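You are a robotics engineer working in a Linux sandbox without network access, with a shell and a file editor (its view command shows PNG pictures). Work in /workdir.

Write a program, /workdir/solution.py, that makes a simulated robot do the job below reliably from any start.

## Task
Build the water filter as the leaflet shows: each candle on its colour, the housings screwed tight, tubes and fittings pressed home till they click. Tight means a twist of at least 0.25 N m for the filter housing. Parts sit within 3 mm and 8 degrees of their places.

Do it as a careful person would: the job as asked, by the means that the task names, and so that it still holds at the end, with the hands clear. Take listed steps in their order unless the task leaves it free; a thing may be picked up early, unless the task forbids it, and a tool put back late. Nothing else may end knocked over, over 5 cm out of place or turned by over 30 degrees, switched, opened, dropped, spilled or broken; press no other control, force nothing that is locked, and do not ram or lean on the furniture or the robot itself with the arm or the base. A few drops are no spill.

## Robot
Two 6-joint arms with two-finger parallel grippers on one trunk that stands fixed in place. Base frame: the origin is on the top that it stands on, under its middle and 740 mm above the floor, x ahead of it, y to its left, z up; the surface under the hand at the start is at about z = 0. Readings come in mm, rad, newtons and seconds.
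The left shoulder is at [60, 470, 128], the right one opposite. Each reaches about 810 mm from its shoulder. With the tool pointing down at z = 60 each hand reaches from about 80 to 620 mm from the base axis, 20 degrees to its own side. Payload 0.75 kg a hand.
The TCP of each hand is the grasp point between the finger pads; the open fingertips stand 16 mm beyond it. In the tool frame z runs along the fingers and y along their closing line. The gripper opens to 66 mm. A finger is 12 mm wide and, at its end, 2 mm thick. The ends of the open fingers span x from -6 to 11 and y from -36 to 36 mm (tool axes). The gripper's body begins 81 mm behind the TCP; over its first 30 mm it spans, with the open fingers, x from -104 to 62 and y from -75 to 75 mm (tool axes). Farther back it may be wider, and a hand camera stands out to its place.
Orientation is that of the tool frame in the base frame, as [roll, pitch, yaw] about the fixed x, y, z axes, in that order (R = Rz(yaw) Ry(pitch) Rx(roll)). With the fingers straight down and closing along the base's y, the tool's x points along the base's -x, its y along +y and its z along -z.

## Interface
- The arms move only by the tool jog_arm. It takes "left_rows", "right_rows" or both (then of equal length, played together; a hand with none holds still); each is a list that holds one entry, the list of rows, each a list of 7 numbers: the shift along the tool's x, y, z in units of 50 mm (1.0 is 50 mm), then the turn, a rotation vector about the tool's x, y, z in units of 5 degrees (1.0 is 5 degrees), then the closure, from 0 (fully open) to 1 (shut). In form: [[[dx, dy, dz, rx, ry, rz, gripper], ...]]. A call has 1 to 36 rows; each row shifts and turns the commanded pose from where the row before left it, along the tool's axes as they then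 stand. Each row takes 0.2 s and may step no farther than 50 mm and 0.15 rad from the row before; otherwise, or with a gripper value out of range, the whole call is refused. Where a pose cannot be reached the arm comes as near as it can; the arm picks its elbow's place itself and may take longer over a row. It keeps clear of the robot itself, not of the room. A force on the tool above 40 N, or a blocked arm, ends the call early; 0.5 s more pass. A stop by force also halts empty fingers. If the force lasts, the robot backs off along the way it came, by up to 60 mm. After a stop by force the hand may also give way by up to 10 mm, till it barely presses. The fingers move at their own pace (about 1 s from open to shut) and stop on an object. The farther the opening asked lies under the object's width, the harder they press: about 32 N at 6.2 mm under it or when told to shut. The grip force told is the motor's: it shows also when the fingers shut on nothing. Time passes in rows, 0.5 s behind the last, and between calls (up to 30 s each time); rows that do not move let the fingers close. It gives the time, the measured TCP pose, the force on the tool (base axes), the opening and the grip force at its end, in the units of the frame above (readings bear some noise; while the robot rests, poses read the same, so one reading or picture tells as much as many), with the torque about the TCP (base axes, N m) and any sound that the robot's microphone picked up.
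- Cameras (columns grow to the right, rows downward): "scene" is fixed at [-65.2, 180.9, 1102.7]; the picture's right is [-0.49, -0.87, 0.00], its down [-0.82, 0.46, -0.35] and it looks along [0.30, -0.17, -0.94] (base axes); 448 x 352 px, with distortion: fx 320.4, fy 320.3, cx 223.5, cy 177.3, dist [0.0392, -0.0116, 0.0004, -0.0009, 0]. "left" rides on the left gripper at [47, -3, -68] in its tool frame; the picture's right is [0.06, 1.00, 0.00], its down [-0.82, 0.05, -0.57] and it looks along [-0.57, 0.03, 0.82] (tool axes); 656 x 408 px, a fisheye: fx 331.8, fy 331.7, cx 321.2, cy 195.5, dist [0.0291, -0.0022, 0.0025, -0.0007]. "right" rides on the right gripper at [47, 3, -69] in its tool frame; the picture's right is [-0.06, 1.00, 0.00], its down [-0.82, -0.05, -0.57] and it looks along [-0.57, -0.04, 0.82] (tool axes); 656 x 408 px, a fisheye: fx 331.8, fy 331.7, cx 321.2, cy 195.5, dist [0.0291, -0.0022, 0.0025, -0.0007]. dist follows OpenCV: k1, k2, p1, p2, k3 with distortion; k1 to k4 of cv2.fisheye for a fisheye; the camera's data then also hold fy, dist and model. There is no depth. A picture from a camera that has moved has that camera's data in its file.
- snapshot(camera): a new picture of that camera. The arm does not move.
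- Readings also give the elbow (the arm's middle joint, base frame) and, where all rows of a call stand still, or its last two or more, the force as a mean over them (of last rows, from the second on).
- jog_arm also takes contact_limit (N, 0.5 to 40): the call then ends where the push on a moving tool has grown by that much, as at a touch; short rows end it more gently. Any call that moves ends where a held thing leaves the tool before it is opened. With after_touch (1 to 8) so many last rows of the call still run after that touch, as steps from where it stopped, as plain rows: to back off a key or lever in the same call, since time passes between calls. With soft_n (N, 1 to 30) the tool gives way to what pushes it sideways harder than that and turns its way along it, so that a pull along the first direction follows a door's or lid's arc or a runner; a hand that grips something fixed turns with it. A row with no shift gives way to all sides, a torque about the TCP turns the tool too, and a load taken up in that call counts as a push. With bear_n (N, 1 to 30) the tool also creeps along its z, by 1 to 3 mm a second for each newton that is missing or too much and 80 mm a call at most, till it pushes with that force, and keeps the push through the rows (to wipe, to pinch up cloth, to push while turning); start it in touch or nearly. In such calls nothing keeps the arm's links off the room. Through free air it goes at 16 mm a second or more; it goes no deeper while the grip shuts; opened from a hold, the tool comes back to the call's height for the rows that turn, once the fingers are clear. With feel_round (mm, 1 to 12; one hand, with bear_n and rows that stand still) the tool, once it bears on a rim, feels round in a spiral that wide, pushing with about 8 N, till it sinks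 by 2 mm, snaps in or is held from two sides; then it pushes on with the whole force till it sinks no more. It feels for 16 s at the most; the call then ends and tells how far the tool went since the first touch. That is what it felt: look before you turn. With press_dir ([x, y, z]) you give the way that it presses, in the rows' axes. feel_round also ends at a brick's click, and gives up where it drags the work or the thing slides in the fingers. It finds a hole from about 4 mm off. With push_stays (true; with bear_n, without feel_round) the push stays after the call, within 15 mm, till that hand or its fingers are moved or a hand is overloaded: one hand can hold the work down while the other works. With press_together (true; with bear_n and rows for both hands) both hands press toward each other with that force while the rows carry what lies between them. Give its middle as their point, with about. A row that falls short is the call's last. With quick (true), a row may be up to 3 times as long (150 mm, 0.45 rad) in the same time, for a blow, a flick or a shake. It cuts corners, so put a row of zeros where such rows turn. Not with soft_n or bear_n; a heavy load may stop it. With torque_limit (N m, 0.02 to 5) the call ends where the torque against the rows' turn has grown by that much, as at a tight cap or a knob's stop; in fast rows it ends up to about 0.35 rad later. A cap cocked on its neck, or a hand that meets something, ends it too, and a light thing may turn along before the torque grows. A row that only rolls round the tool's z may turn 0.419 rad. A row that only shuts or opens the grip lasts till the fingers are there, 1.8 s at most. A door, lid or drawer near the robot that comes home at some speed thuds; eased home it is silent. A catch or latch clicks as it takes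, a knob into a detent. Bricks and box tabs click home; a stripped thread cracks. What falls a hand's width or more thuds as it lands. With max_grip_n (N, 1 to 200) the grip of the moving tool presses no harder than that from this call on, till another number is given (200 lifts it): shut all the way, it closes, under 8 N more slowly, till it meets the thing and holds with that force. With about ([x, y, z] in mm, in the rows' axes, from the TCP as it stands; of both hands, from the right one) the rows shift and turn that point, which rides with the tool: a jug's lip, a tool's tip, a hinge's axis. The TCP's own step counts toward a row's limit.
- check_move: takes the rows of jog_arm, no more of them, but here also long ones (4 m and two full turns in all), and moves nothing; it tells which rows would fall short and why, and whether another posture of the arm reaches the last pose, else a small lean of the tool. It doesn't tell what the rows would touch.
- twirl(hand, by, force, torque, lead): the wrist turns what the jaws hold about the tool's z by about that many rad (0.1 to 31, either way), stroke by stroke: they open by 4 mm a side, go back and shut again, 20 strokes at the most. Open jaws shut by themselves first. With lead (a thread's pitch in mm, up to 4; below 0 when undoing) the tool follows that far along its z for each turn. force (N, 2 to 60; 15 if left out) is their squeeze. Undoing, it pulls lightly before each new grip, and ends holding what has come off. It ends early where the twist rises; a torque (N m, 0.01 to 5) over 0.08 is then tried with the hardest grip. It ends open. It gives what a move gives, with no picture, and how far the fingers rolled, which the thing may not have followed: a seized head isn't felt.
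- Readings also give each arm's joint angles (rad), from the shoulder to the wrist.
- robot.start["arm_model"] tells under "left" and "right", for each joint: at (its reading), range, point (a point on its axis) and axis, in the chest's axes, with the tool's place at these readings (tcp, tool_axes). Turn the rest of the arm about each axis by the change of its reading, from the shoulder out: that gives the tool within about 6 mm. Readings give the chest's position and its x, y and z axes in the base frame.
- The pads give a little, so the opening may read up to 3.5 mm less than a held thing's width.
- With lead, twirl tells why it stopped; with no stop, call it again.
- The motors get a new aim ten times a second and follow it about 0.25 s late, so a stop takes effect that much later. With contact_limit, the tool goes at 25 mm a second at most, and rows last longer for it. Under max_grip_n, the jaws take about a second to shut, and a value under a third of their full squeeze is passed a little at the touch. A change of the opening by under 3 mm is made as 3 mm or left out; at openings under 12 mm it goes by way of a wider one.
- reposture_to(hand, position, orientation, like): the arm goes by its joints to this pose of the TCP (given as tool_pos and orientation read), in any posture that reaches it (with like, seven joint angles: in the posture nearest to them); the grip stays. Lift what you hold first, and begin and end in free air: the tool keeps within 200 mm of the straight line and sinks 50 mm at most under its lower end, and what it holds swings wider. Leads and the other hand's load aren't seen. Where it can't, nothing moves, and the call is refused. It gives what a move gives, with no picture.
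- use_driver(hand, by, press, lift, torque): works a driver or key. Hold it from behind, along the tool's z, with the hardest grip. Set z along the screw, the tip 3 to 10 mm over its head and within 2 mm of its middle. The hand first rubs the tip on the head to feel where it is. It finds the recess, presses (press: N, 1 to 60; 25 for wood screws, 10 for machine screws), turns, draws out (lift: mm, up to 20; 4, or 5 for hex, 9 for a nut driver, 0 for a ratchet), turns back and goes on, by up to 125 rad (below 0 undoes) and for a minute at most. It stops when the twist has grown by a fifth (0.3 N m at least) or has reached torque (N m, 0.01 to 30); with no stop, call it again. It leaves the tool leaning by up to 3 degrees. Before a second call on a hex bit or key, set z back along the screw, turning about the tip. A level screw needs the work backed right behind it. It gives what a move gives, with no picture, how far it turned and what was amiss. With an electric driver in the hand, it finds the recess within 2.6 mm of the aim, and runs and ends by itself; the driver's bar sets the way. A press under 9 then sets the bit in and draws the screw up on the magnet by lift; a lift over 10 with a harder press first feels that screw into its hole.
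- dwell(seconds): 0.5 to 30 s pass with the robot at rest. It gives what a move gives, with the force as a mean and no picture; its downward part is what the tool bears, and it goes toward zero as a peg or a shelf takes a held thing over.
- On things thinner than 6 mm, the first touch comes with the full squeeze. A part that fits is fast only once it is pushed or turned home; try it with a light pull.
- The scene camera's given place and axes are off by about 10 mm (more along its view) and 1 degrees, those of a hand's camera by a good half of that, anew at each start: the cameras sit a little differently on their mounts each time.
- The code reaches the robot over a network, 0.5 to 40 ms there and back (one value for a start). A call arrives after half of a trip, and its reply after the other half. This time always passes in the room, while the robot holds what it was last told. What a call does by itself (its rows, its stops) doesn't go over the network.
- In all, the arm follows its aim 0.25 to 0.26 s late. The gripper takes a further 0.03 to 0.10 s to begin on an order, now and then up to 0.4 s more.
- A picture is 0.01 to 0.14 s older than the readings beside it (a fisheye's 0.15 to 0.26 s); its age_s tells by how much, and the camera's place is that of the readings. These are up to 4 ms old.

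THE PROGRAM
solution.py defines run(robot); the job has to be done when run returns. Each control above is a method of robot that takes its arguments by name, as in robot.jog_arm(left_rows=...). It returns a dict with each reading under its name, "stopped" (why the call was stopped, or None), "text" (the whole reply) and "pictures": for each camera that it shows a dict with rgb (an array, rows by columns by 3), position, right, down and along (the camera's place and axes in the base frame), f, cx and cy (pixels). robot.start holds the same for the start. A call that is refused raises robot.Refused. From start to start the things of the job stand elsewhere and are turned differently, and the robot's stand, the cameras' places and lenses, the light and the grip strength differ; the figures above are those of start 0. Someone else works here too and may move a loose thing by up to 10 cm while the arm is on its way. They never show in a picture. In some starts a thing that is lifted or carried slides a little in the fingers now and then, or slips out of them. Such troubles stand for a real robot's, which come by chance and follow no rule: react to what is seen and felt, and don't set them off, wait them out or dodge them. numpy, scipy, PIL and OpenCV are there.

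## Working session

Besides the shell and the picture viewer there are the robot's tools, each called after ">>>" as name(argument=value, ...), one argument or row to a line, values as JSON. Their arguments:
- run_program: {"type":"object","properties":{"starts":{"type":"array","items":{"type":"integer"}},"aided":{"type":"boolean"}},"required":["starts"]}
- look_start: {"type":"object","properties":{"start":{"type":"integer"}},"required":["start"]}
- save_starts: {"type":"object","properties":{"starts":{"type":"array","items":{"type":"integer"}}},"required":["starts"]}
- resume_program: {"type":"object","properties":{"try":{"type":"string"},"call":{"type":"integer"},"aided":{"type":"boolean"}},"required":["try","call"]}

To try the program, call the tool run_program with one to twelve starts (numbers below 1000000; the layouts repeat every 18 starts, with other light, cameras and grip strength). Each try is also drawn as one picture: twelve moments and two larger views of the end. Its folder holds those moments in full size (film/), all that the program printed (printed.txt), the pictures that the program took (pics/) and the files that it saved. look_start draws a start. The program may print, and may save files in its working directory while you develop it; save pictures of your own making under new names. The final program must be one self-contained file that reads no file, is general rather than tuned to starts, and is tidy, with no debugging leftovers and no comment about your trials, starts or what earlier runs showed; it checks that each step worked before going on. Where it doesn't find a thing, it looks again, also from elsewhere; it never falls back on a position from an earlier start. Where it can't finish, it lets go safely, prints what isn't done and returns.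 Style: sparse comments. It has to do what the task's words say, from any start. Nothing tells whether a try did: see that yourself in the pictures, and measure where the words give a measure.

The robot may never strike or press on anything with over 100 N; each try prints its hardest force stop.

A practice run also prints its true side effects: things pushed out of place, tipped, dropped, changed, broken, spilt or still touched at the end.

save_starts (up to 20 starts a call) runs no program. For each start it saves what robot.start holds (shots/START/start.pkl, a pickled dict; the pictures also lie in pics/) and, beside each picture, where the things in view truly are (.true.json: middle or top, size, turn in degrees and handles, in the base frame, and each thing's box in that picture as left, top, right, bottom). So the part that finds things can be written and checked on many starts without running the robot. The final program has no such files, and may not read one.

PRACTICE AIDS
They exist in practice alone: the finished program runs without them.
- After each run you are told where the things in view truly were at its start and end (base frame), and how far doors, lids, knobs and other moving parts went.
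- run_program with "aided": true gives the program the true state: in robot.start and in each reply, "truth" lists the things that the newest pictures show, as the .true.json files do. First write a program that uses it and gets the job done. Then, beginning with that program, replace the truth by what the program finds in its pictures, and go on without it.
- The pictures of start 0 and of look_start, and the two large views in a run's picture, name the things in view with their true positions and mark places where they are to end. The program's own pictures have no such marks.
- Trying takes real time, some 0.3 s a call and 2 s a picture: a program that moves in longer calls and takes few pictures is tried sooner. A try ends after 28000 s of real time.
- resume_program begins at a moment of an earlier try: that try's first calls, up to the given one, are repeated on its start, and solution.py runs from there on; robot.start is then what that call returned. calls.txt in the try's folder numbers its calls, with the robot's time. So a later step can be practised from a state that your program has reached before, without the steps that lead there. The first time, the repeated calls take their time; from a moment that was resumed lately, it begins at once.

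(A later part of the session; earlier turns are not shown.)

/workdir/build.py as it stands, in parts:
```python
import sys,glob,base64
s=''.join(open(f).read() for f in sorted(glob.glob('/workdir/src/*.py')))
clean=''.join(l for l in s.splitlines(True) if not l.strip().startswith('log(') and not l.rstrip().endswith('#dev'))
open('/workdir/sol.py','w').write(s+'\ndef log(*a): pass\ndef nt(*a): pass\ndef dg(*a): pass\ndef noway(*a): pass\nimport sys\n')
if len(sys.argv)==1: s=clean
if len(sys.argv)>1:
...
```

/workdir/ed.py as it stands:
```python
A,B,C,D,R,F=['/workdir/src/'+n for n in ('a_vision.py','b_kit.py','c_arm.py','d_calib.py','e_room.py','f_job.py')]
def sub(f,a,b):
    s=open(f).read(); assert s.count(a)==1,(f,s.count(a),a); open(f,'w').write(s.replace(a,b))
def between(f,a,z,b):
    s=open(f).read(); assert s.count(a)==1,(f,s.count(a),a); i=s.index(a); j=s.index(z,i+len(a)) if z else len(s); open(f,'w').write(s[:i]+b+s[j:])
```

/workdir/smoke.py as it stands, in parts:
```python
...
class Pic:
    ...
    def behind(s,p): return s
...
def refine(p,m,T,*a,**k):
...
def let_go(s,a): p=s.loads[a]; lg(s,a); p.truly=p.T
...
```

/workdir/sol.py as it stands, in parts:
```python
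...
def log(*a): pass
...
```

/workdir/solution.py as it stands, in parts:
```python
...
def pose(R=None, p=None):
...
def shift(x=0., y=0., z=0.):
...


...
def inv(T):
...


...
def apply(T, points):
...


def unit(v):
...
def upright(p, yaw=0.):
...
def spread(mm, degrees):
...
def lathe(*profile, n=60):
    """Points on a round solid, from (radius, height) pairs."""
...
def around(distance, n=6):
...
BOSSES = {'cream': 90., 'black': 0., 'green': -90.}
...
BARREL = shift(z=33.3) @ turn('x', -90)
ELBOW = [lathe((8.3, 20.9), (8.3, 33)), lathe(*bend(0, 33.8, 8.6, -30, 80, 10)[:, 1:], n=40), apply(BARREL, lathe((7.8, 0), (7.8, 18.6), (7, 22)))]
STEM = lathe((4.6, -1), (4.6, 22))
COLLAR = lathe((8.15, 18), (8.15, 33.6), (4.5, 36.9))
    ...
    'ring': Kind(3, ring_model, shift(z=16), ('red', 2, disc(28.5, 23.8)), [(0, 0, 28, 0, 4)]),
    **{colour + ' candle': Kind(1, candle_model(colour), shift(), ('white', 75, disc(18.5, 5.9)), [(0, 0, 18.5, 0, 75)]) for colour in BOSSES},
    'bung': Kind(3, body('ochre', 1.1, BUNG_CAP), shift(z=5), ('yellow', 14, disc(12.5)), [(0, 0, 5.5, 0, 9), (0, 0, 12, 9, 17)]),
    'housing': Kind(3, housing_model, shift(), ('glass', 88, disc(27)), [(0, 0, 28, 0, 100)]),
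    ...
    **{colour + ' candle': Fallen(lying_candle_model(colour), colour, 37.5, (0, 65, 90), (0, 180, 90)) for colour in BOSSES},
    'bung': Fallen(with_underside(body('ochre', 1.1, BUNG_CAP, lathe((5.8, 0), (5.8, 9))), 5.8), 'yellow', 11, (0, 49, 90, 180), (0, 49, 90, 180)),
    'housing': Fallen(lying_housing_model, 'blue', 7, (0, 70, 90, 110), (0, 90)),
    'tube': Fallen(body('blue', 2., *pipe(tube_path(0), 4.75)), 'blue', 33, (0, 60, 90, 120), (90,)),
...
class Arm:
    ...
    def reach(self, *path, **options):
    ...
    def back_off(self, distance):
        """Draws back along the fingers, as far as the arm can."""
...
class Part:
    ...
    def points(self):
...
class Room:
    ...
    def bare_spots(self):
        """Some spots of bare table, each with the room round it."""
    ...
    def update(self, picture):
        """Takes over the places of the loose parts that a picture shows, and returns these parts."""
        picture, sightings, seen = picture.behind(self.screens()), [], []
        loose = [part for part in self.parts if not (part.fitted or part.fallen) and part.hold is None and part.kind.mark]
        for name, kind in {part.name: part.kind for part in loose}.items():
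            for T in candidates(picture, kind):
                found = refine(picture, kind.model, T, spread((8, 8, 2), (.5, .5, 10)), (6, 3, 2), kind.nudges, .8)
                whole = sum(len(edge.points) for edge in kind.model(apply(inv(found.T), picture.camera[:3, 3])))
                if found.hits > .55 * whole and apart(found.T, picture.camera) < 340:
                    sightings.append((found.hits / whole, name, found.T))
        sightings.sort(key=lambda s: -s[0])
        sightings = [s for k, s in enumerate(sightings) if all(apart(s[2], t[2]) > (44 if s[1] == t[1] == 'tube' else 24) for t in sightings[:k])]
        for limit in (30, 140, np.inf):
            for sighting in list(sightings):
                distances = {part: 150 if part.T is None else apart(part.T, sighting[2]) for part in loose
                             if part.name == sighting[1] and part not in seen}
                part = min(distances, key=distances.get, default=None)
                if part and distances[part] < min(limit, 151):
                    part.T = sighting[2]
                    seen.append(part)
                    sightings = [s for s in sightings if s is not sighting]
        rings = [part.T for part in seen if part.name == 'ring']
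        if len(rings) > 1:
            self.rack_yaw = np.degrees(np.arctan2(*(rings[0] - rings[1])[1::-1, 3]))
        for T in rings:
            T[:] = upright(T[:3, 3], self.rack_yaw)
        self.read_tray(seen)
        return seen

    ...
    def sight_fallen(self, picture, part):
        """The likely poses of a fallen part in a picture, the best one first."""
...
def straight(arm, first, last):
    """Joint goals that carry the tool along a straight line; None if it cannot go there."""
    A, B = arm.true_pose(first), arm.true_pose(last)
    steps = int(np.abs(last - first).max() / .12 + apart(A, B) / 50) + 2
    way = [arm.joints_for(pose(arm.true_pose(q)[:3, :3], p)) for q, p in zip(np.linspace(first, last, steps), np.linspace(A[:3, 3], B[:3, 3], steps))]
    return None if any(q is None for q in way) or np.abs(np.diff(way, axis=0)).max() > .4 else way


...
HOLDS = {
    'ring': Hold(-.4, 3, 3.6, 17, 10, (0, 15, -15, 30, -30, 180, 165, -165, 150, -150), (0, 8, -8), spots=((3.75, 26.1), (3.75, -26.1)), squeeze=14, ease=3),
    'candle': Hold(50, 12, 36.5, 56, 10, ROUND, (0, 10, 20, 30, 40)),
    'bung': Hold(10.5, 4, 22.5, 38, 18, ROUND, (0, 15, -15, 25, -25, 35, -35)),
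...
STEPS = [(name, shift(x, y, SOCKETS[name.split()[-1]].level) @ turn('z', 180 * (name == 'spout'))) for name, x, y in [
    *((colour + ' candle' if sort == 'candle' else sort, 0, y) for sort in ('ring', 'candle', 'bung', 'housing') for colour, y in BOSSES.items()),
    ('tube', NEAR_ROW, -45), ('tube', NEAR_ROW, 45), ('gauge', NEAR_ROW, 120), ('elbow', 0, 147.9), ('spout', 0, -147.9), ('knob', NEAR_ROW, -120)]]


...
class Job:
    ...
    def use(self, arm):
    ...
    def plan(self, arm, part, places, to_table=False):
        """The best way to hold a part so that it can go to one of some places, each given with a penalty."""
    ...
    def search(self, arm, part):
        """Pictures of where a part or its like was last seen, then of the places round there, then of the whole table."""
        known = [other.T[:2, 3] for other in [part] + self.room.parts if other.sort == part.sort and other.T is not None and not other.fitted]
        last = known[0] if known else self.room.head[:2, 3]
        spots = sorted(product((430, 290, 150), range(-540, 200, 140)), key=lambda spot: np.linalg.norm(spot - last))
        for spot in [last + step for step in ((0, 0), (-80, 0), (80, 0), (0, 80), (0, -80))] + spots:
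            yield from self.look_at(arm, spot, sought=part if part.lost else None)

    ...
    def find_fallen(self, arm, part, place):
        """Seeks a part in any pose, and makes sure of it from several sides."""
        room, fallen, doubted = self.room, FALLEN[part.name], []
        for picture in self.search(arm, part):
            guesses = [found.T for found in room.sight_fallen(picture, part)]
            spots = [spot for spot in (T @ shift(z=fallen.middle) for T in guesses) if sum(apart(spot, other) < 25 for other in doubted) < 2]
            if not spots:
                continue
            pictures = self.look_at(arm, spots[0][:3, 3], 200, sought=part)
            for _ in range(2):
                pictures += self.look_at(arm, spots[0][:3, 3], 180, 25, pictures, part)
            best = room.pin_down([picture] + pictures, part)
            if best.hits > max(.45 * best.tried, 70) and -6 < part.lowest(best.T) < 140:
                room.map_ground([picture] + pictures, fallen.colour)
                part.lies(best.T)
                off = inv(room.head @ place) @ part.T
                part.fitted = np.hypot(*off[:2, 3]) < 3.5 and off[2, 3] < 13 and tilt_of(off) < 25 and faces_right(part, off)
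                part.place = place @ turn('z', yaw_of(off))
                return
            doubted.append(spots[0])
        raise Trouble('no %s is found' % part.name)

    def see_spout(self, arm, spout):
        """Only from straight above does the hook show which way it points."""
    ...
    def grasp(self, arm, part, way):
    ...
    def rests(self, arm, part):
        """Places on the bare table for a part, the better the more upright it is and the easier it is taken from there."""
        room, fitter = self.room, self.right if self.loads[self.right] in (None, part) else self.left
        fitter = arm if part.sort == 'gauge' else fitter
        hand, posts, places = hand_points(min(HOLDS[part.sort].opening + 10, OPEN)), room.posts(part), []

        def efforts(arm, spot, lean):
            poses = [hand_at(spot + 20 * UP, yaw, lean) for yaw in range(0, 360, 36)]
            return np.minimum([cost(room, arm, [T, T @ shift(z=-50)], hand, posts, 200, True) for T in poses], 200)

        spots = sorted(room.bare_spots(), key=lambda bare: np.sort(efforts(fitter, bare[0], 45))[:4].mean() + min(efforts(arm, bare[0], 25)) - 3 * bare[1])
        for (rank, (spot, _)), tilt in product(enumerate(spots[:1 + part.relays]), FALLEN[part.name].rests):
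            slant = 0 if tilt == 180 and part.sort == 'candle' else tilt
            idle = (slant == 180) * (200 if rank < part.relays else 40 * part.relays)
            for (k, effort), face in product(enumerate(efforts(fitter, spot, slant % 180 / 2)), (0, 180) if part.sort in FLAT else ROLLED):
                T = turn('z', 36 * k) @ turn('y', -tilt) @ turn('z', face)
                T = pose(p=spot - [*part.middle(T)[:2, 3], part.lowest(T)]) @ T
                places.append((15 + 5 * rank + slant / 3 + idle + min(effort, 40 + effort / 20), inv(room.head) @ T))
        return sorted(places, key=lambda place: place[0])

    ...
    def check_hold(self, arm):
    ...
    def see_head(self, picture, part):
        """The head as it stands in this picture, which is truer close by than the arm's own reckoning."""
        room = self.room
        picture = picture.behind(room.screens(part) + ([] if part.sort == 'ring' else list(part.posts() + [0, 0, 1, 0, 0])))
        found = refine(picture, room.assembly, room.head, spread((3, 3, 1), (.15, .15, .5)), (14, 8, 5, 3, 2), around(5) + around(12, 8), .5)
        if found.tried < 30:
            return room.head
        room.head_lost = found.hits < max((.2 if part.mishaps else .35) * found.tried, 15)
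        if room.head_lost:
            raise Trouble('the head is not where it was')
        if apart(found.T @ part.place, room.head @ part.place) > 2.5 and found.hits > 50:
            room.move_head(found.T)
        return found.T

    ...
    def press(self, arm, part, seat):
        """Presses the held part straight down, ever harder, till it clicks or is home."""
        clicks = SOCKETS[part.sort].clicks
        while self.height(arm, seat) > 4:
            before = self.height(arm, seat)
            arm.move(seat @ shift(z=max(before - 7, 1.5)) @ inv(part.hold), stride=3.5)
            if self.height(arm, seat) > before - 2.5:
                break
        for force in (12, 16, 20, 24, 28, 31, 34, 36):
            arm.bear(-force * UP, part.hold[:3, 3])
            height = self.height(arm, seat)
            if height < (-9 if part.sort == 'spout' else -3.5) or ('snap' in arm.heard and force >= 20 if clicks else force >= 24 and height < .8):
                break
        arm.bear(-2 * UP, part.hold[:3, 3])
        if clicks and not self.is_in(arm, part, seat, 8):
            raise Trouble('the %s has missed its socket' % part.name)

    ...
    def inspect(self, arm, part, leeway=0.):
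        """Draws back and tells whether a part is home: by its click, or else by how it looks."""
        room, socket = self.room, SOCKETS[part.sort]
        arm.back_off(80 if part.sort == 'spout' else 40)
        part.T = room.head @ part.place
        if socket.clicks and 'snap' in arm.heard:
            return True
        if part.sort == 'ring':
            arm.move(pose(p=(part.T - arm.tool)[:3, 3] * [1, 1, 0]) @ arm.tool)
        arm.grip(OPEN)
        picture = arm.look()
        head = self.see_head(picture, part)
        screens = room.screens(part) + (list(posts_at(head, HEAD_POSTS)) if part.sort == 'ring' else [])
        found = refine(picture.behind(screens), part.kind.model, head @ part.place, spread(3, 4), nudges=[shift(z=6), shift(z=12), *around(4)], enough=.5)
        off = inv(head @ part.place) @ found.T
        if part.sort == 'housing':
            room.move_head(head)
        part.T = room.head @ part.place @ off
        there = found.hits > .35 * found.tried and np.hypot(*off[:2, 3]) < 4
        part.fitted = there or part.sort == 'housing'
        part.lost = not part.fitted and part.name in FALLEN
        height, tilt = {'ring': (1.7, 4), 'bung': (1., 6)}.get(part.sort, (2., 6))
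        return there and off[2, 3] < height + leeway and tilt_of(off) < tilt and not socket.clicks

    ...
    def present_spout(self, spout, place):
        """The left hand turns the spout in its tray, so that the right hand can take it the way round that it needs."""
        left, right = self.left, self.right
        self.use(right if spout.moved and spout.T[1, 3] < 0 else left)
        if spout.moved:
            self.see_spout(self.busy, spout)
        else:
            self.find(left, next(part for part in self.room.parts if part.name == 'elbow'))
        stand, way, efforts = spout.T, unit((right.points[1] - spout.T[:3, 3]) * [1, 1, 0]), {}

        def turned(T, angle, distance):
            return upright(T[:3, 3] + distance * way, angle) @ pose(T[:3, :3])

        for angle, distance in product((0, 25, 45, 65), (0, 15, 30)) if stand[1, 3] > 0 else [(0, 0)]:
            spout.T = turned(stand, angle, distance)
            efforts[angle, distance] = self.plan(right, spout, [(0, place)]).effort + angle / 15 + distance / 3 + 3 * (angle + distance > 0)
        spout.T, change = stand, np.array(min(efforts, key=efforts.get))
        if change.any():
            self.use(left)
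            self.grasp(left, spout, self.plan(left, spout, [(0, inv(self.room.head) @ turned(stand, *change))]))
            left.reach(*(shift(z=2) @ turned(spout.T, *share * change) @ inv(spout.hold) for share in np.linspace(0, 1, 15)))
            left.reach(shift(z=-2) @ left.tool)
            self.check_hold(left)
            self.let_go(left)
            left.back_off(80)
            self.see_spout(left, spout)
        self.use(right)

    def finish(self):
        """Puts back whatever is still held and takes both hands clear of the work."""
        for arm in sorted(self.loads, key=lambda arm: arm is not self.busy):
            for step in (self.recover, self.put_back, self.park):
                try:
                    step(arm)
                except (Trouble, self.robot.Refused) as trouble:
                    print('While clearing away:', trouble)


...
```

```bash
cd /workdir && python3 - <<'E'
from ed import *
between(F,"        stand, way, efforts = spout.T, unit(","    def finish(self):","""        stand, toward, efforts = spout.T, unit((right.points[1] - spout.T[:3, 3]) * [1, 1, 0]), {}

        def turned(T, angle, distance):
            return upright(T[:3, 3] + distance * toward, angle) @ pose(T[:3, :3])

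        for angle, distance in product((0, 25, 45, 65), (0, 15, 30)) if stand[1, 3] > 0 else [(0, 0)]:
            spout.T = turned(stand, angle, distance)
            efforts[angle, distance] = self.plan(right, spout, [(0, place)]).effort + angle / 15 + distance / 3 + 3 * (angle + distance > 0)
        spout.T = stand
        for change in np.array(sorted(efforts, key=efforts.get)):
            log(' turn spout', *change)
            if not change.any():
                break
            way = self.plan(left, spout, [(0, inv(self.room.head) @ turned(stand, *change))])
            if way.hold:
                self.use(left)
                self.grasp(left, spout, way)
                left.reach(*(shift(z=2) @ turned(spout.T, *share * change) @ inv(spout.hold) for share in np.linspace(0, 1, 15)))
                left.reach(shift(z=-2) @ left.tool)
                self.check_hold(left)
                self.let_go(left)
                left.back_off(80)
                self.see_spout(left, spout)
                break
        self.use(right)

""")
sub(B,"""n=40), apply(BARREL, lathe((7.8, 0)""","""n=40),
         apply(BARREL, lathe((7.8, 0)""")
sub(B,"""[(0, 0, 18.5, 0, 75)]) for colour in BOSSES},""","""[(0, 0, 18.5, 0, 75)])
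       for colour in BOSSES},""")
sub(B,""" 5.8), 'yellow', 11, (0, 49, 90, 180), (0, 49, 90, 180)),""",""" 5.8), 'yellow', 11,
                   (0, 49, 90, 180), (0, 49, 90, 180)),""")
sub(R,"""        sightings = [s for k, s in enumerate(sightings) if all(""","""        sightings = [s for k, s in enumerate(sightings)
                     if all(""")
sub(R,"""[:3, :3], p)) for q, p in zip(""","""[:3, :3], p))
           for q, p in zip(""")
sub(F,"""(0, 8, -8), spots=((3.75, 26.1)""","""(0, 8, -8),
                 spots=((3.75, 26.1)""")
sub(F,"""else sort, 0, y) for sort in""","""else sort, 0, y)
      for sort in""")
sub(F,"""('elbow', 0, 147.9), ('spout'""","""('elbow', 0, 147.9),
    ('spout'""")
sub(F,"""[part] + self.room.parts if other.sort""","""[part] + self.room.parts
                 if other.sort""")
sub(F,"""            guesses = [found.T for found in room.sight_fallen(picture, part)]
            spots = [spot for spot in (T @ shift(z=fallen.middle) for T in guesses) if""","""            guesses = [found.T @ shift(z=fallen.middle) for found in room.sight_fallen(picture, part)]
            spots = [spot for spot in guesses if""")
sub(F,"""        spots = sorted(room.bare_spots(), key=lambda bare""","""        spots = sorted(room.bare_spots(),
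                       key=lambda bare""")
sub(F,"""        found = refine(picture, room.assembly, room.head, spread((3, 3, 1), (.15, .15, .5)), (14, 8, 5, 3, 2), around(5) + around(12, 8), .5)
""","""        nudges = around(5) + around(12, 8)
        found = refine(picture, room.assembly, room.head, spread((3, 3, 1), (.15, .15, .5)), (14, 8, 5, 3, 2), nudges, .5)
""")
sub(F,"""            if height < (-9 if part.sort == 'spout' else -3.5) or ('snap' in arm.heard and force >= 20 if clicks else force >= 24 and height < .8):
""","""            home = 'snap' in arm.heard and force >= 20 if clicks else force >= 24 and height < .8
            if home or height < (-9 if part.sort == 'spout' else -3.5):
""")
sub(F,"""        found = refine(picture.behind(screens), part.kind.model, head @ part.place, spread(3, 4), nudges=[shift(z=6), shift(z=12), *around(4)], enough=.5)
""","""        nudges = [shift(z=6), shift(z=12), *around(4)]
        found = refine(picture.behind(screens), part.kind.model, head @ part.place, spread(3, 4), nudges=nudges, enough=.5)
""")
E
python3 build.py; (OMP_NUM_THREADS=1 timeout 550 python3 smoke.py 7 .1 12 .4 2>&1 | tail -3 | rev | cut -c1-500 | rev) & (OMP_NUM_THREADS=1 timeout 550 python3 smoke.py 11 .2 15 .9 2>&1 | tail -5 | rev | cut -c1-700 | rev); wait; grep -n "print(" solution.py; grep -c "log(" solution.py
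```

```text
2109:                    print('While clearing away:', trouble)
2120:        print('The water filter is built.')
2122:        print('Stopped: %s. Not fitted: %s.' % (trouble, ', '.join(name for name, _ in left_to_do)))
0bash: rev: command not found
bash: rev: command not found
bash: rev: command not found
bash: rev: command not found
```

```bash
cd /workdir && (OMP_NUM_THREADS=1 timeout 550 python3 smoke.py 7 .1 12 .4 2>&1 | tail -c 600) & (cd /workdir; OMP_NUM_THREADS=1 timeout 550 python3 smoke.py 11 .2 15 .9 2>&1 | tail -c 900); wait
```

```text
 left 9 |  plan right 7 | ===== elbow 22 |  plan left 4 |  TROUBLE 25 the elbow is not where it was |  plan left 19 |  TROUBLE 35 drop |  relay? inf 68 |  plan left 68 |  plan left 50 |  TROUBLE 65 the head is not where it was |  plan left 8 |  TROUBLE 83 the elbow is not where it was |  plan left 23 |  TROUBLE 104 the elbow has missed its socket | ===== spout 117 |  TROUBLE 129 the spout has missed its socket | ===== knob 144 |  plan right 3 |  TROUBLE 147 the knob is not where it was |  plan right 3 |  TROUBLE 157 drop |  relay? inf 116 |  plan right 116 |  relay? inf 81 |  plan right 81 |  plan right 17 |  TROUBLE 196 the knob is not where it was |  plan right 17 |  TROUBLE 216 the knob has missed its socket |  TROUBLE 220 the head is not where it was |  plan right 6 | The water filter is built.
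Counter({'see_hold': 34, 'track': 29, 'see_head': 9, 'find_head_again': 2, 'confirm': 1})
plan left 68 |  plan left 50 |  plan left 8 |  TROUBLE 384 the elbow has missed its socket |  TROUBLE 395 the elbow has missed its socket |  plan left 52 |  TROUBLE 421 the elbow has missed its socket | ===== spout 434 | ===== knob 448 |  plan right 3 |  TROUBLE 462 the knob has missed its socket |  TROUBLE 465 drop |  relay? inf 116 |  plan right 116 |  relay? inf 81 |  plan right 81 |  plan right 17 |  TROUBLE 504 the knob is not where it was |  plan right 17 | The water filter is built.
Counter({'see_hold': 74, 'track': 49, 'see_head': 26, 'find_head_again': 4, 'confirm': 4, 'inspect': 2})
```

```bash
cd /workdir && python3 build.py && python3 -c "import solution" && grep -c -E "log\(|pickle|truth|open\(" solution.py; md5sum solution.py; ls runs | tail -2; rm -rf src_033; cp -r src src_033; cp solution.py clean_033.py
```

```text
0
2ae9d3fbc7f4769d9dfeef694b6dfc92  solution.py
032_start95
032_start96
```

>>> run_program(
  starts=[97,98,99,100,101,102,103,104,105,106,107,108],
)

```text
start 97: the program ran to its end; ended at 1186 s after 925 calls; force stops 0; side effects: none; picture: runs/033_start97/film.png
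truly, at the start (base frame, mm): sealing ring middle [255.0, -472.0, 18.0], turned -94.0 degrees; sediment candle middle [434.0, -120.0, 38.0], turned -97.0 degrees; candle bung middle [235.0, -553.0, 14.0], turned -91.0 degrees; sealing ring middle [343.0, -479.0, 18.0], turned -94.0 degrees; carbon candle middle [416.0, 15.0, 38.0], turned -101.0 degrees; candle bung middle [293.0, -554.0, 14.0], turned -91.0 degrees; sealing ring middle [430.0, -485.0, 18.0], turned -94.0 degrees; mineral candle middle [420.0, -56.0, 38.0], turned -114.0 degrees; candle bung middle [351.0, -555.0, 14.0], turned -91.0 degrees; filter housing middle [431.0, -192.0, 50.0], turned -86.0 degrees; filter housing middle [428.0, -268.0, 50.0], turned -92.0 degrees; filter housing middle [404.0, -389.0, 50.0], turned -119.0 degrees; link tube middle [272.0, 102.0, 32.0], turned -88.0 degrees; link tube middle [322.0, 104.0, 32.0], turned -88.0 degrees; inlet elbow middle [415.0, 91.0, 25.0], turned -88.0 degrees; pressure gauge middle [378.0, 132.0, 26.0], turned -88.0 degrees
truly, at the end (base frame, mm): sealing ring middle [305.0, -90.0, 32.0], turned -46.0 degrees; sediment candle middle [306.0, -89.0, 82.0], turned -115.0 degrees; candle bung middle [306.0, -89.0, 120.0], turned 15.0 degrees; sealing ring middle [305.0, -179.0, 32.0], turned -61.0 degrees; carbon candle middle [305.0, -179.0, 82.0], turned -115.0 degrees; candle bung middle [305.0, -178.0, 120.0], turned -74.0 degrees; sealing ring middle [304.0, -269.0, 32.0], turned -63.0 degrees; mineral candle middle [305.0, -269.0, 82.0], turned -112.0 degrees; candle bung middle [305.0, -268.0, 120.0], turned -88.0 degrees; filter housing middle [304.0, -269.0, 84.0], turned -113.0 degrees; filter housing middle [305.0, -179.0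, 84.0], turned -88.0 degrees; filter housing middle [306.0, -89.0, 84.0], turned -82.0 degrees; link tube middle [237.0, -224.0, 57.0], turned -91.0 degrees; link tube middle [238.0, -134.0, 57.0], turned -91.0 degrees; inlet elbow middle [306.0, -24.0, 51.0], turned -91.0 degrees; pressure gauge middle [239.0, -59.0, 51.0], turned -92.0 degrees
The water filter is built.

start 98: the program ran to its end; ended at 1238 s after 925 calls; force stops 0; side effects: none; picture: runs/033_start98/film.png
truly, at the start (base frame, mm): sealing ring middle [220.0, -461.0, 18.0], turned -91.0 degrees; sediment candle middle [408.0, -128.0, 38.0], turned -97.0 degrees; candle bung middle [168.0, -583.0, 14.0], turned -73.0 degrees; sealing ring middle [308.0, -462.0, 18.0], turned -91.0 degrees; carbon candle middle [391.0, 46.0, 38.0], turned -103.0 degrees; candle bung middle [224.0, -566.0, 14.0], turned -73.0 degrees; sealing ring middle [396.0, -464.0, 18.0], turned -91.0 degrees; mineral candle middle [415.0, -71.0, 38.0], turned -92.0 degrees; candle bung middle [279.0, -549.0, 14.0], turned -73.0 degrees; filter housing middle [401.0, -204.0, 50.0], turned -98.0 degrees; filter housing middle [404.0, -311.0, 50.0], turned -83.0 degrees; filter housing middle [404.0, -392.0, 50.0], turned -91.0 degrees; link tube middle [121.0, 56.0, 32.0], turned -71.0 degrees; link tube middle [168.0, 72.0, 32.0], turned -71.0 degrees; inlet elbow middle [261.0, 87.0, 25.0], turned -71.0 degrees; pressure gauge middle [214.0, 115.0, 26.0], turned -71.0 degrees
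truly, at the end (base frame, mm): sealing ring middle [306.0, -100.0, 32.0], turned -33.0 degrees; sediment candle middle [307.0, -100.0, 82.0], turned -108.0 degrees; candle bung middle [307.0, -101.0, 120.0], turned -149.0 degrees; sealing ring middle [306.0, -190.0, 32.0], turned -50.0 degrees; carbon candle middle [305.0, -191.0, 82.0], turned -134.0 degrees; candle bung middle [304.0, -191.0, 120.0], turned -73.0 degrees; sealing ring middle [304.0, -281.0, 32.0], turned -61.0 degrees; mineral candle middle [304.0, -280.0, 82.0], turned -108.0 degrees; candle bung middle [304.0, -279.0, 120.0], turned -101.0 degrees; filter housing middle [304.0, -280.0, 84.0], turned -75.0 degrees; filter housing middle [305.0, -190.0, 84.0], turned -59.0 degrees; filter housing middle [307.0, -100.0, 84.0], turned -81.0 degrees; link tube middle [238.0, -235.0, 57.0], turned -91.0 degrees; link tube middle [239.0, -145.0, 57.0], turned -91.0 degrees; inlet elbow middle [308.0, -35.0, 51.0], turned -91.0 degrees; pressure gauge middle [240.0, -69.0, 51.0], turned -94.0 degrees
The water filter is built.

start 99: the program ran to its end; ended at 1196 s after 921 calls; force stops 0; side effects: none; picture: runs/033_start99/film.png
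truly, at the start (base frame, mm): sealing ring middle [198.0, -441.0, 18.0], turned -88.0 degrees; sediment candle middle [456.0, -116.0, 38.0], turned -92.0 degrees; candle bung middle [269.0, -547.0, 14.0], turned -81.0 degrees; sealing ring middle [286.0, -439.0, 18.0], turned -88.0 degrees; carbon candle middle [423.0, 31.0, 38.0], turned -100.0 degrees; candle bung middle [326.0, -538.0, 14.0], turned -81.0 degrees; sealing ring middle [374.0, -436.0, 18.0], turned -88.0 degrees; mineral candle middle [391.0, -33.0, 38.0], turned -78.0 degrees; candle bung middle [384.0, -528.0, 14.0], turned -81.0 degrees; filter housing middle [470.0, -181.0, 50.0], turned -85.0 degrees; filter housing middle [423.0, -264.0, 50.0], turned -84.0 degrees; filter housing middle [454.0, -375.0, 50.0], turned -86.0 degrees; link tube middle [214.0, 156.0, 32.0], turned -97.0 degrees; link tube middle [263.0, 149.0, 32.0], turned -97.0 degrees; inlet elbow middle [353.0, 121.0, 25.0], turned -97.0 degrees; pressure gauge middle [323.0, 168.0, 26.0], turned -97.0 degrees
truly, at the end (base frame, mm): sealing ring middle [313.0, -70.0, 32.0], turned -61.0 degrees; sediment candle middle [313.0, -70.0, 82.0], turned -117.0 degrees; candle bung middle [314.0, -70.0, 120.0], turned 13.0 degrees; sealing ring middle [318.0, -160.0, 32.0], turned -46.0 degrees; carbon candle middle [318.0, -160.0, 82.0], turned -98.0 degrees; candle bung middle [318.0, -160.0, 120.0], turned -73.0 degrees; sealing ring middle [324.0, -249.0, 32.0], turned -53.0 degrees; mineral candle middle [323.0, -250.0, 82.0], turned -106.0 degrees; candle bung middle [324.0, -250.0, 120.0], turned -116.0 degrees; filter housing middle [318.0, -160.0, 84.0], turned -72.0 degrees; filter housing middle [323.0, -250.0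, 84.0], turned -82.0 degrees; filter housing middle [313.0, -70.0, 84.0], turned -40.0 degrees; link tube middle [254.0, -209.0, 57.0], turned -87.0 degrees; link tube middle [249.0, -119.0, 57.0], turned -87.0 degrees; inlet elbow middle [310.0, -5.0, 51.0], turned -87.0 degrees; pressure gauge middle [245.0, -44.0, 51.0], turned -88.0 degrees
The water filter is built.

start 100: the program ran to its end; ended at 1255 s after 973 calls; force stops 0; side effects: none; picture: runs/033_start100/film.png
truly, at the start (base frame, mm): sealing ring middle [273.0, -441.0, 18.0], turned -93.0 degrees; sediment candle middle [376.0, -103.0, 38.0], turned -91.0 degrees; candle bung middle [176.0, -562.0, 14.0], turned -88.0 degrees; sealing ring middle [361.0, -446.0, 18.0], turned -93.0 degrees; carbon candle middle [384.0, -26.0, 38.0], turned -68.0 degrees; candle bung middle [234.0, -560.0, 14.0], turned -88.0 degrees; sealing ring middle [449.0, -451.0, 18.0], turned -93.0 degrees; mineral candle middle [449.0, -76.0, 38.0], turned -82.0 degrees; candle bung middle [292.0, -558.0, 14.0], turned -88.0 degrees; filter housing middle [403.0, -174.0, 50.0], turned -74.0 degrees; filter housing middle [415.0, -267.0, 50.0], turned -91.0 degrees; filter housing middle [424.0, -349.0, 50.0], turned -82.0 degrees; link tube middle [294.0, 125.0, 32.0], turned -75.0 degrees; link tube middle [342.0, 138.0, 32.0], turned -75.0 degrees; inlet elbow middle [437.0, 146.0, 25.0], turned -75.0 degrees; pressure gauge middle [391.0, 177.0, 26.0], turned -75.0 degrees
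truly, at the end (base frame, mm): sealing ring middle [298.0, -78.0, 32.0], turned -45.0 degrees; sediment candle middle [298.0, -78.0, 82.0], turned -117.0 degrees; candle bung middle [298.0, -78.0, 120.0], turned 168.0 degrees; sealing ring middle [304.0, -167.0, 32.0], turned -58.0 degrees; carbon candle middle [304.0, -167.0, 82.0], turned -79.0 degrees; candle bung middle [304.0, -167.0, 120.0], turned -99.0 degrees; sealing ring middle [310.0, -257.0, 32.0], turned -55.0 degrees; mineral candle middle [309.0, -257.0, 82.0], turned -80.0 degrees; candle bung middle [309.0, -256.0, 120.0], turned -117.0 degrees; filter housing middle [310.0, -257.0, 84.0], turned -96.0 degrees; filter housing middle [304.0, -167.0, 84.0], turned -90.0 degrees; filter housing middle [298.0, -78.0, 84.0], turned -86.0 degrees; link tube middle [240.0, -217.0, 57.0], turned -87.0 degrees; link tube middle [234.0, -127.0, 57.0], turned -86.0 degrees; inlet elbow middle [294.0, -13.0, 51.0], turned -86.0 degrees; pressure gauge middle [229.0, -52.0, 51.0], turned -88.0 degrees
The water filter is built.

start 101: the program ran to its end; ended at 1203 s after 871 calls; force stops 0; side effects: none; picture: runs/033_start101/film.png
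truly, at the start (base frame, mm): sealing ring middle [240.0, -486.0, 18.0], turned -89.0 degrees; sediment candle middle [408.0, -134.0, 38.0], turned -90.0 degrees; candle bung middle [245.0, -592.0, 14.0], turned -73.0 degrees; sealing ring middle [328.0, -484.0, 18.0], turned -89.0 degrees; carbon candle middle [451.0, 17.0, 38.0], turned -80.0 degrees; candle bung middle [301.0, -575.0, 14.0], turned -73.0 degrees; sealing ring middle [416.0, -481.0, 18.0], turned -89.0 degrees; mineral candle middle [418.0, -57.0, 38.0], turned -98.0 degrees; candle bung middle [356.0, -559.0, 14.0], turned -73.0 degrees; filter housing middle [418.0, -217.0, 50.0], turned -81.0 degrees; filter housing middle [419.0, -302.0, 50.0], turned -75.0 degrees; filter housing middle [395.0, -400.0, 50.0], turned -87.0 degrees; link tube middle [230.0, 118.0, 32.0], turned -87.0 degrees; link tube middle [279.0, 120.0, 32.0], turned -87.0 degrees; inlet elbow middle [373.0, 109.0, 25.0], turned -87.0 degrees; pressure gauge middle [335.0, 149.0, 26.0], turned -87.0 degrees
truly, at the end (base frame, mm): sealing ring middle [296.0, -109.0, 32.0], turned -32.0 degrees; sediment candle middle [296.0, -108.0, 82.0], turned -89.0 degrees; candle bung middle [296.0, -108.0, 120.0], turned -148.0 degrees; sealing ring middle [298.0, -199.0, 32.0], turned -24.0 degrees; carbon candle middle [298.0, -199.0, 82.0], turned -94.0 degrees; candle bung middle [298.0, -199.0, 120.0], turned -89.0 degrees; sealing ring middle [300.0, -289.0, 32.0], turned -28.0 degrees; mineral candle middle [300.0, -289.0, 82.0], turned -112.0 degrees; candle bung middle [300.0, -289.0, 120.0], turned -106.0 degrees; filter housing middle [300.0, -289.0, 84.0], turned -72.0 degrees; filter housing middle [298.0,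 -199.0, 84.0], turned -93.0 degrees; filter housing middle [297.0, -109.0, 84.0], turned -44.0 degrees; link tube middle [232.0, -246.0, 57.0], turned -89.0 degrees; link tube middle [230.0, -156.0, 57.0], turned -89.0 degrees; inlet elbow middle [296.0, -44.0, 51.0], turned -91.0 degrees; pressure gauge middle [229.0, -80.0, 51.0], turned -116.0 degrees
The water filter is built.

start 102: the program ran to its end; ended at 1794 s after 1224 calls; force stops 0; side effects: none; picture: runs/033_start102/film.png
truly, at the start (base frame, mm): sealing ring middle [236.0, -454.0, 18.0], turned -87.0 degrees; sediment candle middle [405.0, -103.0, 38.0], turned -87.0 degrees; candle bung middle [260.0, -570.0, 14.0], turned -89.0 degrees; sealing ring middle [324.0, -450.0, 18.0], turned -87.0 degrees; carbon candle middle [404.0, 56.0, 38.0], turned -97.0 degrees; candle bung middle [318.0, -569.0, 14.0], turned -89.0 degrees; sealing ring middle [412.0, -446.0, 18.0], turned -87.0 degrees; mineral candle middle [408.0, -22.0, 38.0], turned -83.0 degrees; candle bung middle [376.0, -568.0, 14.0], turned -89.0 degrees; filter housing middle [413.0, -180.0, 50.0], turned -92.0 degrees; filter housing middle [398.0, -275.0, 50.0], turned -87.0 degrees; filter housing middle [407.0, -361.0, 50.0], turned -87.0 degrees; link tube middle [124.0, 68.0, 32.0], turned -80.0 degrees; link tube middle [173.0, 77.0, 32.0], turned -80.0 degrees; inlet elbow middle [268.0, 77.0, 25.0], turned -80.0 degrees; pressure gauge middle [225.0, 112.0, 26.0], turned -80.0 degrees
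truly, at the end (base frame, mm): sealing ring middle [295.0, -89.0, 32.0], turned -43.0 degrees; sediment candle middle [294.0, -89.0, 82.0], turned -96.0 degrees; candle bung middle [294.0, -90.0, 120.0], turned -172.0 degrees; sealing ring middle [301.0, -178.0, 32.0], turned -42.0 degrees; carbon candle middle [301.0, -179.0, 82.0], turned -140.0 degrees; candle bung middle [301.0, -178.0, 120.0], turned -144.0 degrees; sealing ring middle [308.0, -268.0, 32.0], turned -52.0 degrees; mineral candle middle [307.0, -268.0, 82.0], turned -135.0 degrees; candle bung middle [307.0, -268.0, 120.0], turned -127.0 degrees; filter housing middle [307.0, -268.0, 84.0], turned -91.0 degrees; filter housing middle [294.0, -89.0, 84.0], turned -74.0 degrees; filter housing middle [301.0, -178.0, 84.0], turned -64.0 degrees; link tube middle [237.0, -229.0, 57.0], turned -86.0 degrees; link tube middle [231.0, -139.0, 57.0], turned -86.0 degrees; inlet elbow middle [290.0, -24.0, 51.0], turned -86.0 degrees; pressure gauge middle [225.0, -64.0, 51.0], turned -86.0 degrees
The water filter is built.

start 103: the program ran to its end; ended at 1293 s after 969 calls; force stops 0; side effects: none; picture: runs/033_start103/film.png
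truly, at the start (base frame, mm): sealing ring middle [207.0, -471.0, 18.0], turned -91.0 degrees; sediment candle middle [385.0, -99.0, 38.0], turned -98.0 degrees; candle bung middle [195.0, -581.0, 14.0], turned -87.0 degrees; sealing ring middle [295.0, -472.0, 18.0], turned -91.0 degrees; carbon candle middle [456.0, -93.0, 38.0], turned -85.0 degrees; candle bung middle [253.0, -577.0, 14.0], turned -87.0 degrees; sealing ring middle [383.0, -473.0, 18.0], turned -91.0 degrees; mineral candle middle [391.0, -39.0, 38.0], turned -90.0 degrees; candle bung middle [311.0, -574.0, 14.0], turned -87.0 degrees; filter housing middle [419.0, -181.0, 50.0], turned -84.0 degrees; filter housing middle [397.0, -263.0, 50.0], turned -87.0 degrees; filter housing middle [444.0, -358.0, 50.0], turned -117.0 degrees; link tube middle [244.0, 128.0, 32.0], turned -95.0 degrees; link tube middle [294.0, 124.0, 32.0], turned -95.0 degrees; inlet elbow middle [385.0, 100.0, 25.0], turned -95.0 degrees; pressure gauge middle [353.0, 145.0, 26.0], turned -95.0 degrees
truly, at the end (base frame, mm): sealing ring middle [286.0, -89.0, 32.0], turned 20.0 degrees; sediment candle middle [286.0, -89.0, 82.0], turned -92.0 degrees; candle bung middle [285.0, -90.0, 120.0], turned -173.0 degrees; sealing ring middle [289.0, -178.0, 32.0], turned -45.0 degrees; carbon candle middle [289.0, -179.0, 82.0], turned -80.0 degrees; candle bung middle [290.0, -179.0, 120.0], turned -70.0 degrees; sealing ring middle [293.0, -269.0, 32.0], turned -44.0 degrees; mineral candle middle [293.0, -269.0, 82.0], turned -105.0 degrees; candle bung middle [293.0, -269.0, 120.0], turned -118.0 degrees; filter housing middle [289.0, -179.0, 84.0], turned -80.0 degrees; filter housing middle [293.0, -269.0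, 84.0], turned -81.0 degrees; filter housing middle [286.0, -89.0, 84.0], turned -70.0 degrees; link tube middle [224.0, -227.0, 57.0], turned -88.0 degrees; link tube middle [221.0, -137.0, 57.0], turned -88.0 degrees; inlet elbow middle [283.0, -24.0, 51.0], turned -86.0 degrees; pressure gauge middle [217.0, -62.0, 51.0], turned -89.0 degrees
The water filter is built.

start 104: the program ran to its end; ended at 1236 s after 931 calls; force stops 0; side effects: none; picture: runs/033_start104/film.png
truly, at the start (base frame, mm): sealing ring middle [361.0, -456.0, 18.0], turned -86.0 degrees; sediment candle middle [405.0, -112.0, 38.0], turned -89.0 degrees; candle bung middle [199.0, -556.0, 14.0], turned -90.0 degrees; sealing ring middle [448.0, -449.0, 18.0], turned -86.0 degrees; carbon candle middle [446.0, -37.0, 38.0], turned -56.0 degrees; candle bung middle [257.0, -556.0, 14.0], turned -90.0 degrees; sealing ring middle [536.0, -443.0, 18.0], turned -86.0 degrees; mineral candle middle [460.0, -101.0, 38.0], turned -77.0 degrees; candle bung middle [315.0, -557.0, 14.0], turned -90.0 degrees; filter housing middle [412.0, -184.0, 50.0], turned -108.0 degrees; filter housing middle [436.0, -280.0, 50.0], turned -101.0 degrees; filter housing middle [440.0, -359.0, 50.0], turned -89.0 degrees; link tube middle [122.0, 101.0, 32.0], turned -95.0 degrees; link tube middle [171.0, 96.0, 32.0], turned -95.0 degrees; inlet elbow middle [263.0, 72.0, 25.0], turned -95.0 degrees; pressure gauge middle [230.0, 117.0, 26.0], turned -95.0 degrees
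truly, at the end (base frame, mm): sealing ring middle [310.0, -85.0, 32.0], turned -20.0 degrees; sediment candle middle [310.0, -86.0, 82.0], turned -85.0 degrees; candle bung middle [310.0, -86.0, 120.0], turned -162.0 degrees; sealing ring middle [313.0, -175.0, 32.0], turned -40.0 degrees; carbon candle middle [313.0, -175.0, 82.0], turned -82.0 degrees; candle bung middle [312.0, -175.0, 120.0], turned -118.0 degrees; sealing ring middle [316.0, -265.0, 32.0], turned -72.0 degrees; mineral candle middle [315.0, -265.0, 82.0], turned -79.0 degrees; candle bung middle [316.0, -264.0, 120.0], turned -122.0 degrees; filter housing middle [315.0, -265.0, 84.0], turned -93.0 degrees; filter housing middle [313.0, -175.0, 84.0], turned -86.0 degrees; filter housing middle [310.0, -85.0, 84.0], turned -89.0 degrees; link tube middle [247.0, -221.0, 57.0], turned 91.0 degrees; link tube middle [245.0, -133.0, 57.0], turned -89.0 degrees; inlet elbow middle [309.0, -20.0, 51.0], turned -88.0 degrees; pressure gauge middle [243.0, -57.0, 51.0], turned -90.0 degrees
The water filter is built.

start 105: the program ran to its end; ended at 1179 s after 941 calls; force stops 0; side effects: none; picture: runs/033_start105/film.png
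truly, at the start (base frame, mm): sealing ring middle [284.0, -464.0, 18.0], turned -85.0 degrees; sediment candle middle [392.0, -55.0, 38.0], turned -88.0 degrees; candle bung middle [173.0, -570.0, 14.0], turned -85.0 degrees; sealing ring middle [371.0, -456.0, 18.0], turned -85.0 degrees; carbon candle middle [458.0, 14.0, 38.0], turned -79.0 degrees; candle bung middle [231.0, -565.0, 14.0], turned -85.0 degrees; sealing ring middle [459.0, -447.0, 18.0], turned -85.0 degrees; mineral candle middle [453.0, -42.0, 38.0], turned -90.0 degrees; candle bung middle [288.0, -560.0, 14.0], turned -85.0 degrees; filter housing middle [404.0, -180.0, 50.0], turned -85.0 degrees; filter housing middle [415.0, -257.0, 50.0], turned -97.0 degrees; filter housing middle [457.0, -345.0, 50.0], turned -74.0 degrees; link tube middle [260.0, 119.0, 32.0], turned -87.0 degrees; link tube middle [310.0, 121.0, 32.0], turned -87.0 degrees; inlet elbow middle [404.0, 109.0, 25.0], turned -87.0 degrees; pressure gauge middle [366.0, 150.0, 26.0], turned -87.0 degrees
truly, at the end (base frame, mm): sealing ring middle [305.0, -91.0, 32.0], turned -37.0 degrees; sediment candle middle [305.0, -92.0, 82.0], turned -83.0 degrees; candle bung middle [304.0, -92.0, 120.0], turned -142.0 degrees; sealing ring middle [312.0, -181.0, 32.0], turned -42.0 degrees; carbon candle middle [312.0, -181.0, 82.0], turned -120.0 degrees; candle bung middle [313.0, -180.0, 120.0], turned -92.0 degrees; sealing ring middle [320.0, -271.0, 32.0], turned -40.0 degrees; mineral candle middle [320.0, -270.0, 82.0], turned -99.0 degrees; candle bung middle [320.0, -270.0, 120.0], turned -112.0 degrees; filter housing middle [320.0, -270.0, 84.0], turned -76.0 degrees; filter housing middle [313.0, -181.0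, 84.0], turned 110.0 degrees; filter housing middle [305.0, -91.0, 84.0], turned -47.0 degrees; link tube middle [250.0, -232.0, 57.0], turned -85.0 degrees; link tube middle [242.0, -142.0, 57.0], turned -85.0 degrees; inlet elbow middle [300.0, -26.0, 51.0], turned -85.0 degrees; pressure gauge middle [236.0, -67.0, 51.0], turned -87.0 degrees
The water filter is built.

start 106: the program ran to its end; ended at 1114 s after 847 calls; force stops 0; side effects: none; picture: runs/033_start106/film.png
truly, at the start (base frame, mm): sealing ring middle [255.0, -443.0, 18.0], turned -91.0 degrees; sediment candle middle [393.0, -94.0, 38.0], turned -79.0 degrees; candle bung middle [245.0, -544.0, 14.0], turned -95.0 degrees; sealing ring middle [343.0, -444.0, 18.0], turned -91.0 degrees; carbon candle middle [472.0, -22.0, 38.0], turned -93.0 degrees; candle bung middle [303.0, -549.0, 14.0], turned -95.0 degrees; sealing ring middle [431.0, -445.0, 18.0], turned -91.0 degrees; mineral candle middle [405.0, -26.0, 38.0], turned -86.0 degrees; candle bung middle [361.0, -554.0, 14.0], turned -95.0 degrees; filter housing middle [465.0, -173.0, 50.0], turned -92.0 degrees; filter housing middle [483.0, -256.0, 50.0], turned -82.0 degrees; filter housing middle [456.0, -342.0, 50.0], turned -93.0 degrees; link tube middle [277.0, 146.0, 32.0], turned -93.0 degrees; link tube middle [327.0, 144.0, 32.0], turned -93.0 degrees; inlet elbow middle [419.0, 123.0, 25.0], turned -93.0 degrees; pressure gauge middle [385.0, 167.0, 26.0], turned -93.0 degrees
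truly, at the end (base frame, mm): sealing ring middle [316.0, -75.0, 32.0], turned -35.0 degrees; sediment candle middle [315.0, -75.0, 82.0], turned -57.0 degrees; candle bung middle [316.0, -75.0, 120.0], turned -1.0 degrees; sealing ring middle [323.0, -165.0, 32.0], turned -44.0 degrees; carbon candle middle [322.0, -164.0, 82.0], turned -74.0 degrees; candle bung middle [322.0, -164.0, 120.0], turned -76.0 degrees; sealing ring middle [329.0, -255.0, 32.0], turned -54.0 degrees; mineral candle middle [329.0, -254.0, 82.0], turned -115.0 degrees; candle bung middle [330.0, -254.0, 120.0], turned -134.0 degrees; filter housing middle [322.0, -165.0, 84.0], turned -107.0 degrees; filter housing middle [329.0, -255.0, 84.0], turned -65.0 degrees; filter housing middle [316.0, -75.0, 84.0], turned -48.0 degrees; link tube middle [259.0, -215.0, 57.0], turned -86.0 degrees; link tube middle [252.0, -126.0, 57.0], turned -86.0 degrees; inlet elbow middle [311.0, -10.0, 51.0], turned -84.0 degrees; pressure gauge middle [247.0, -50.0, 51.0], turned -87.0 degrees
The water filter is built.

start 107: the program ran to its end; ended at 1248 s after 969 calls; force stops 0; side effects: none; picture: runs/033_start107/film.png
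truly, at the start (base frame, mm): sealing ring middle [287.0, -469.0, 18.0], turned -91.0 degrees; sediment candle middle [381.0, -118.0, 38.0], turned -94.0 degrees; candle bung middle [228.0, -582.0, 14.0], turned -74.0 degrees; sealing ring middle [375.0, -470.0, 18.0], turned -91.0 degrees; carbon candle middle [280.0, 29.0, 38.0], turned -111.0 degrees; candle bung middle [283.0, -566.0, 14.0], turned -74.0 degrees; sealing ring middle [463.0, -471.0, 18.0], turned -91.0 degrees; mineral candle middle [410.0, -55.0, 38.0], turned -81.0 degrees; candle bung middle [339.0, -549.0, 14.0], turned -74.0 degrees; filter housing middle [405.0, -196.0, 50.0], turned -84.0 degrees; filter housing middle [401.0, -295.0, 50.0], turned -96.0 degrees; filter housing middle [416.0, -381.0, 50.0], turned -88.0 degrees; link tube middle [289.0, 118.0, 32.0], turned -83.0 degrees; link tube middle [339.0, 124.0, 32.0], turned -83.0 degrees; inlet elbow middle [433.0, 118.0, 25.0], turned -83.0 degrees; pressure gauge middle [392.0, 156.0, 26.0], turned -83.0 degrees
truly, at the end (base frame, mm): sealing ring middle [302.0, -102.0, 32.0], turned -30.0 degrees; sediment candle middle [302.0, -102.0, 82.0], turned -100.0 degrees; candle bung middle [302.0, -103.0, 120.0], turned -159.0 degrees; sealing ring middle [307.0, -191.0, 32.0], turned -29.0 degrees; carbon candle middle [306.0, -192.0, 82.0], turned -136.0 degrees; candle bung middle [305.0, -193.0, 120.0], turned -87.0 degrees; sealing ring middle [311.0, -282.0, 32.0], turned -62.0 degrees; mineral candle middle [310.0, -282.0, 82.0], turned -77.0 degrees; candle bung middle [310.0, -281.0, 120.0], turned -97.0 degrees; filter housing middle [311.0, -282.0, 84.0], turned -87.0 degrees; filter housing middle [306.0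, -192.0, 84.0], turned -84.0 degrees; filter housing middle [302.0, -102.0, 84.0], turned -55.0 degrees; link tube middle [242.0, -240.0, 57.0], turned -88.0 degrees; link tube middle [238.0, -151.0, 57.0], turned -87.0 degrees; inlet elbow middle [299.0, -37.0, 51.0], turned -88.0 degrees; pressure gauge middle [234.0, -75.0, 51.0], turned -91.0 degrees
The water filter is built.

start 108: the program ran to its end; ended at 1198 s after 937 calls; force stops 0; side effects: none; picture: runs/033_start108/film.png
truly, at the start (base frame, mm): sealing ring middle [234.0, -460.0, 18.0], turned -86.0 degrees; sediment candle middle [420.0, -96.0, 38.0], turned -89.0 degrees; candle bung middle [254.0, -550.0, 14.0], turned -95.0 degrees; sealing ring middle [322.0, -454.0, 18.0], turned -86.0 degrees; carbon candle middle [335.0, 37.0, 38.0], turned -95.0 degrees; candle bung middle [312.0, -555.0, 14.0], turned -95.0 degrees; sealing ring middle [409.0, -448.0, 18.0], turned -86.0 degrees; mineral candle middle [388.0, -42.0, 38.0], turned -81.0 degrees; candle bung middle [370.0, -560.0, 14.0], turned -95.0 degrees; filter housing middle [407.0, -197.0, 50.0], turned -83.0 degrees; filter housing middle [408.0, -273.0, 50.0], turned -85.0 degrees; filter housing middle [414.0, -374.0, 50.0], turned -91.0 degrees; link tube middle [216.0, 143.0, 32.0], turned -93.0 degrees; link tube middle [266.0, 140.0, 32.0], turned -93.0 degrees; inlet elbow middle [358.0, 118.0, 25.0], turned -93.0 degrees; pressure gauge middle [324.0, 162.0, 26.0], turned -93.0 degrees
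truly, at the end (base frame, mm): sealing ring middle [307.0, -82.0, 32.0], turned -39.0 degrees; sediment candle middle [307.0, -81.0, 82.0], turned -99.0 degrees; candle bung middle [307.0, -81.0, 120.0], turned -1.0 degrees; sealing ring middle [311.0, -171.0, 32.0], turned -43.0 degrees; carbon candle middle [311.0, -171.0, 82.0], turned -106.0 degrees; candle bung middle [311.0, -171.0, 120.0], turned -91.0 degrees; sealing ring middle [315.0, -261.0, 32.0], turned 107.0 degrees; mineral candle middle [316.0, -261.0, 82.0], turned -92.0 degrees; candle bung middle [316.0, -260.0, 120.0], turned -120.0 degrees; filter housing middle [315.0, -261.0, 84.0], turned -55.0 degrees; filter housing middle [311.0, -171.0, 84.0], turned -101.0 degrees; filter housing middle [307.0, -81.0, 84.0], turned -51.0 degrees; link tube middle [246.0, -220.0, 57.0], turned -87.0 degrees; link tube middle [242.0, -130.0, 57.0], turned -88.0 degrees; inlet elbow middle [304.0, -16.0, 51.0], turned -87.0 degrees; pressure gauge middle [238.0, -54.0, 51.0], turned -87.0 degrees
The water filter is built.
```

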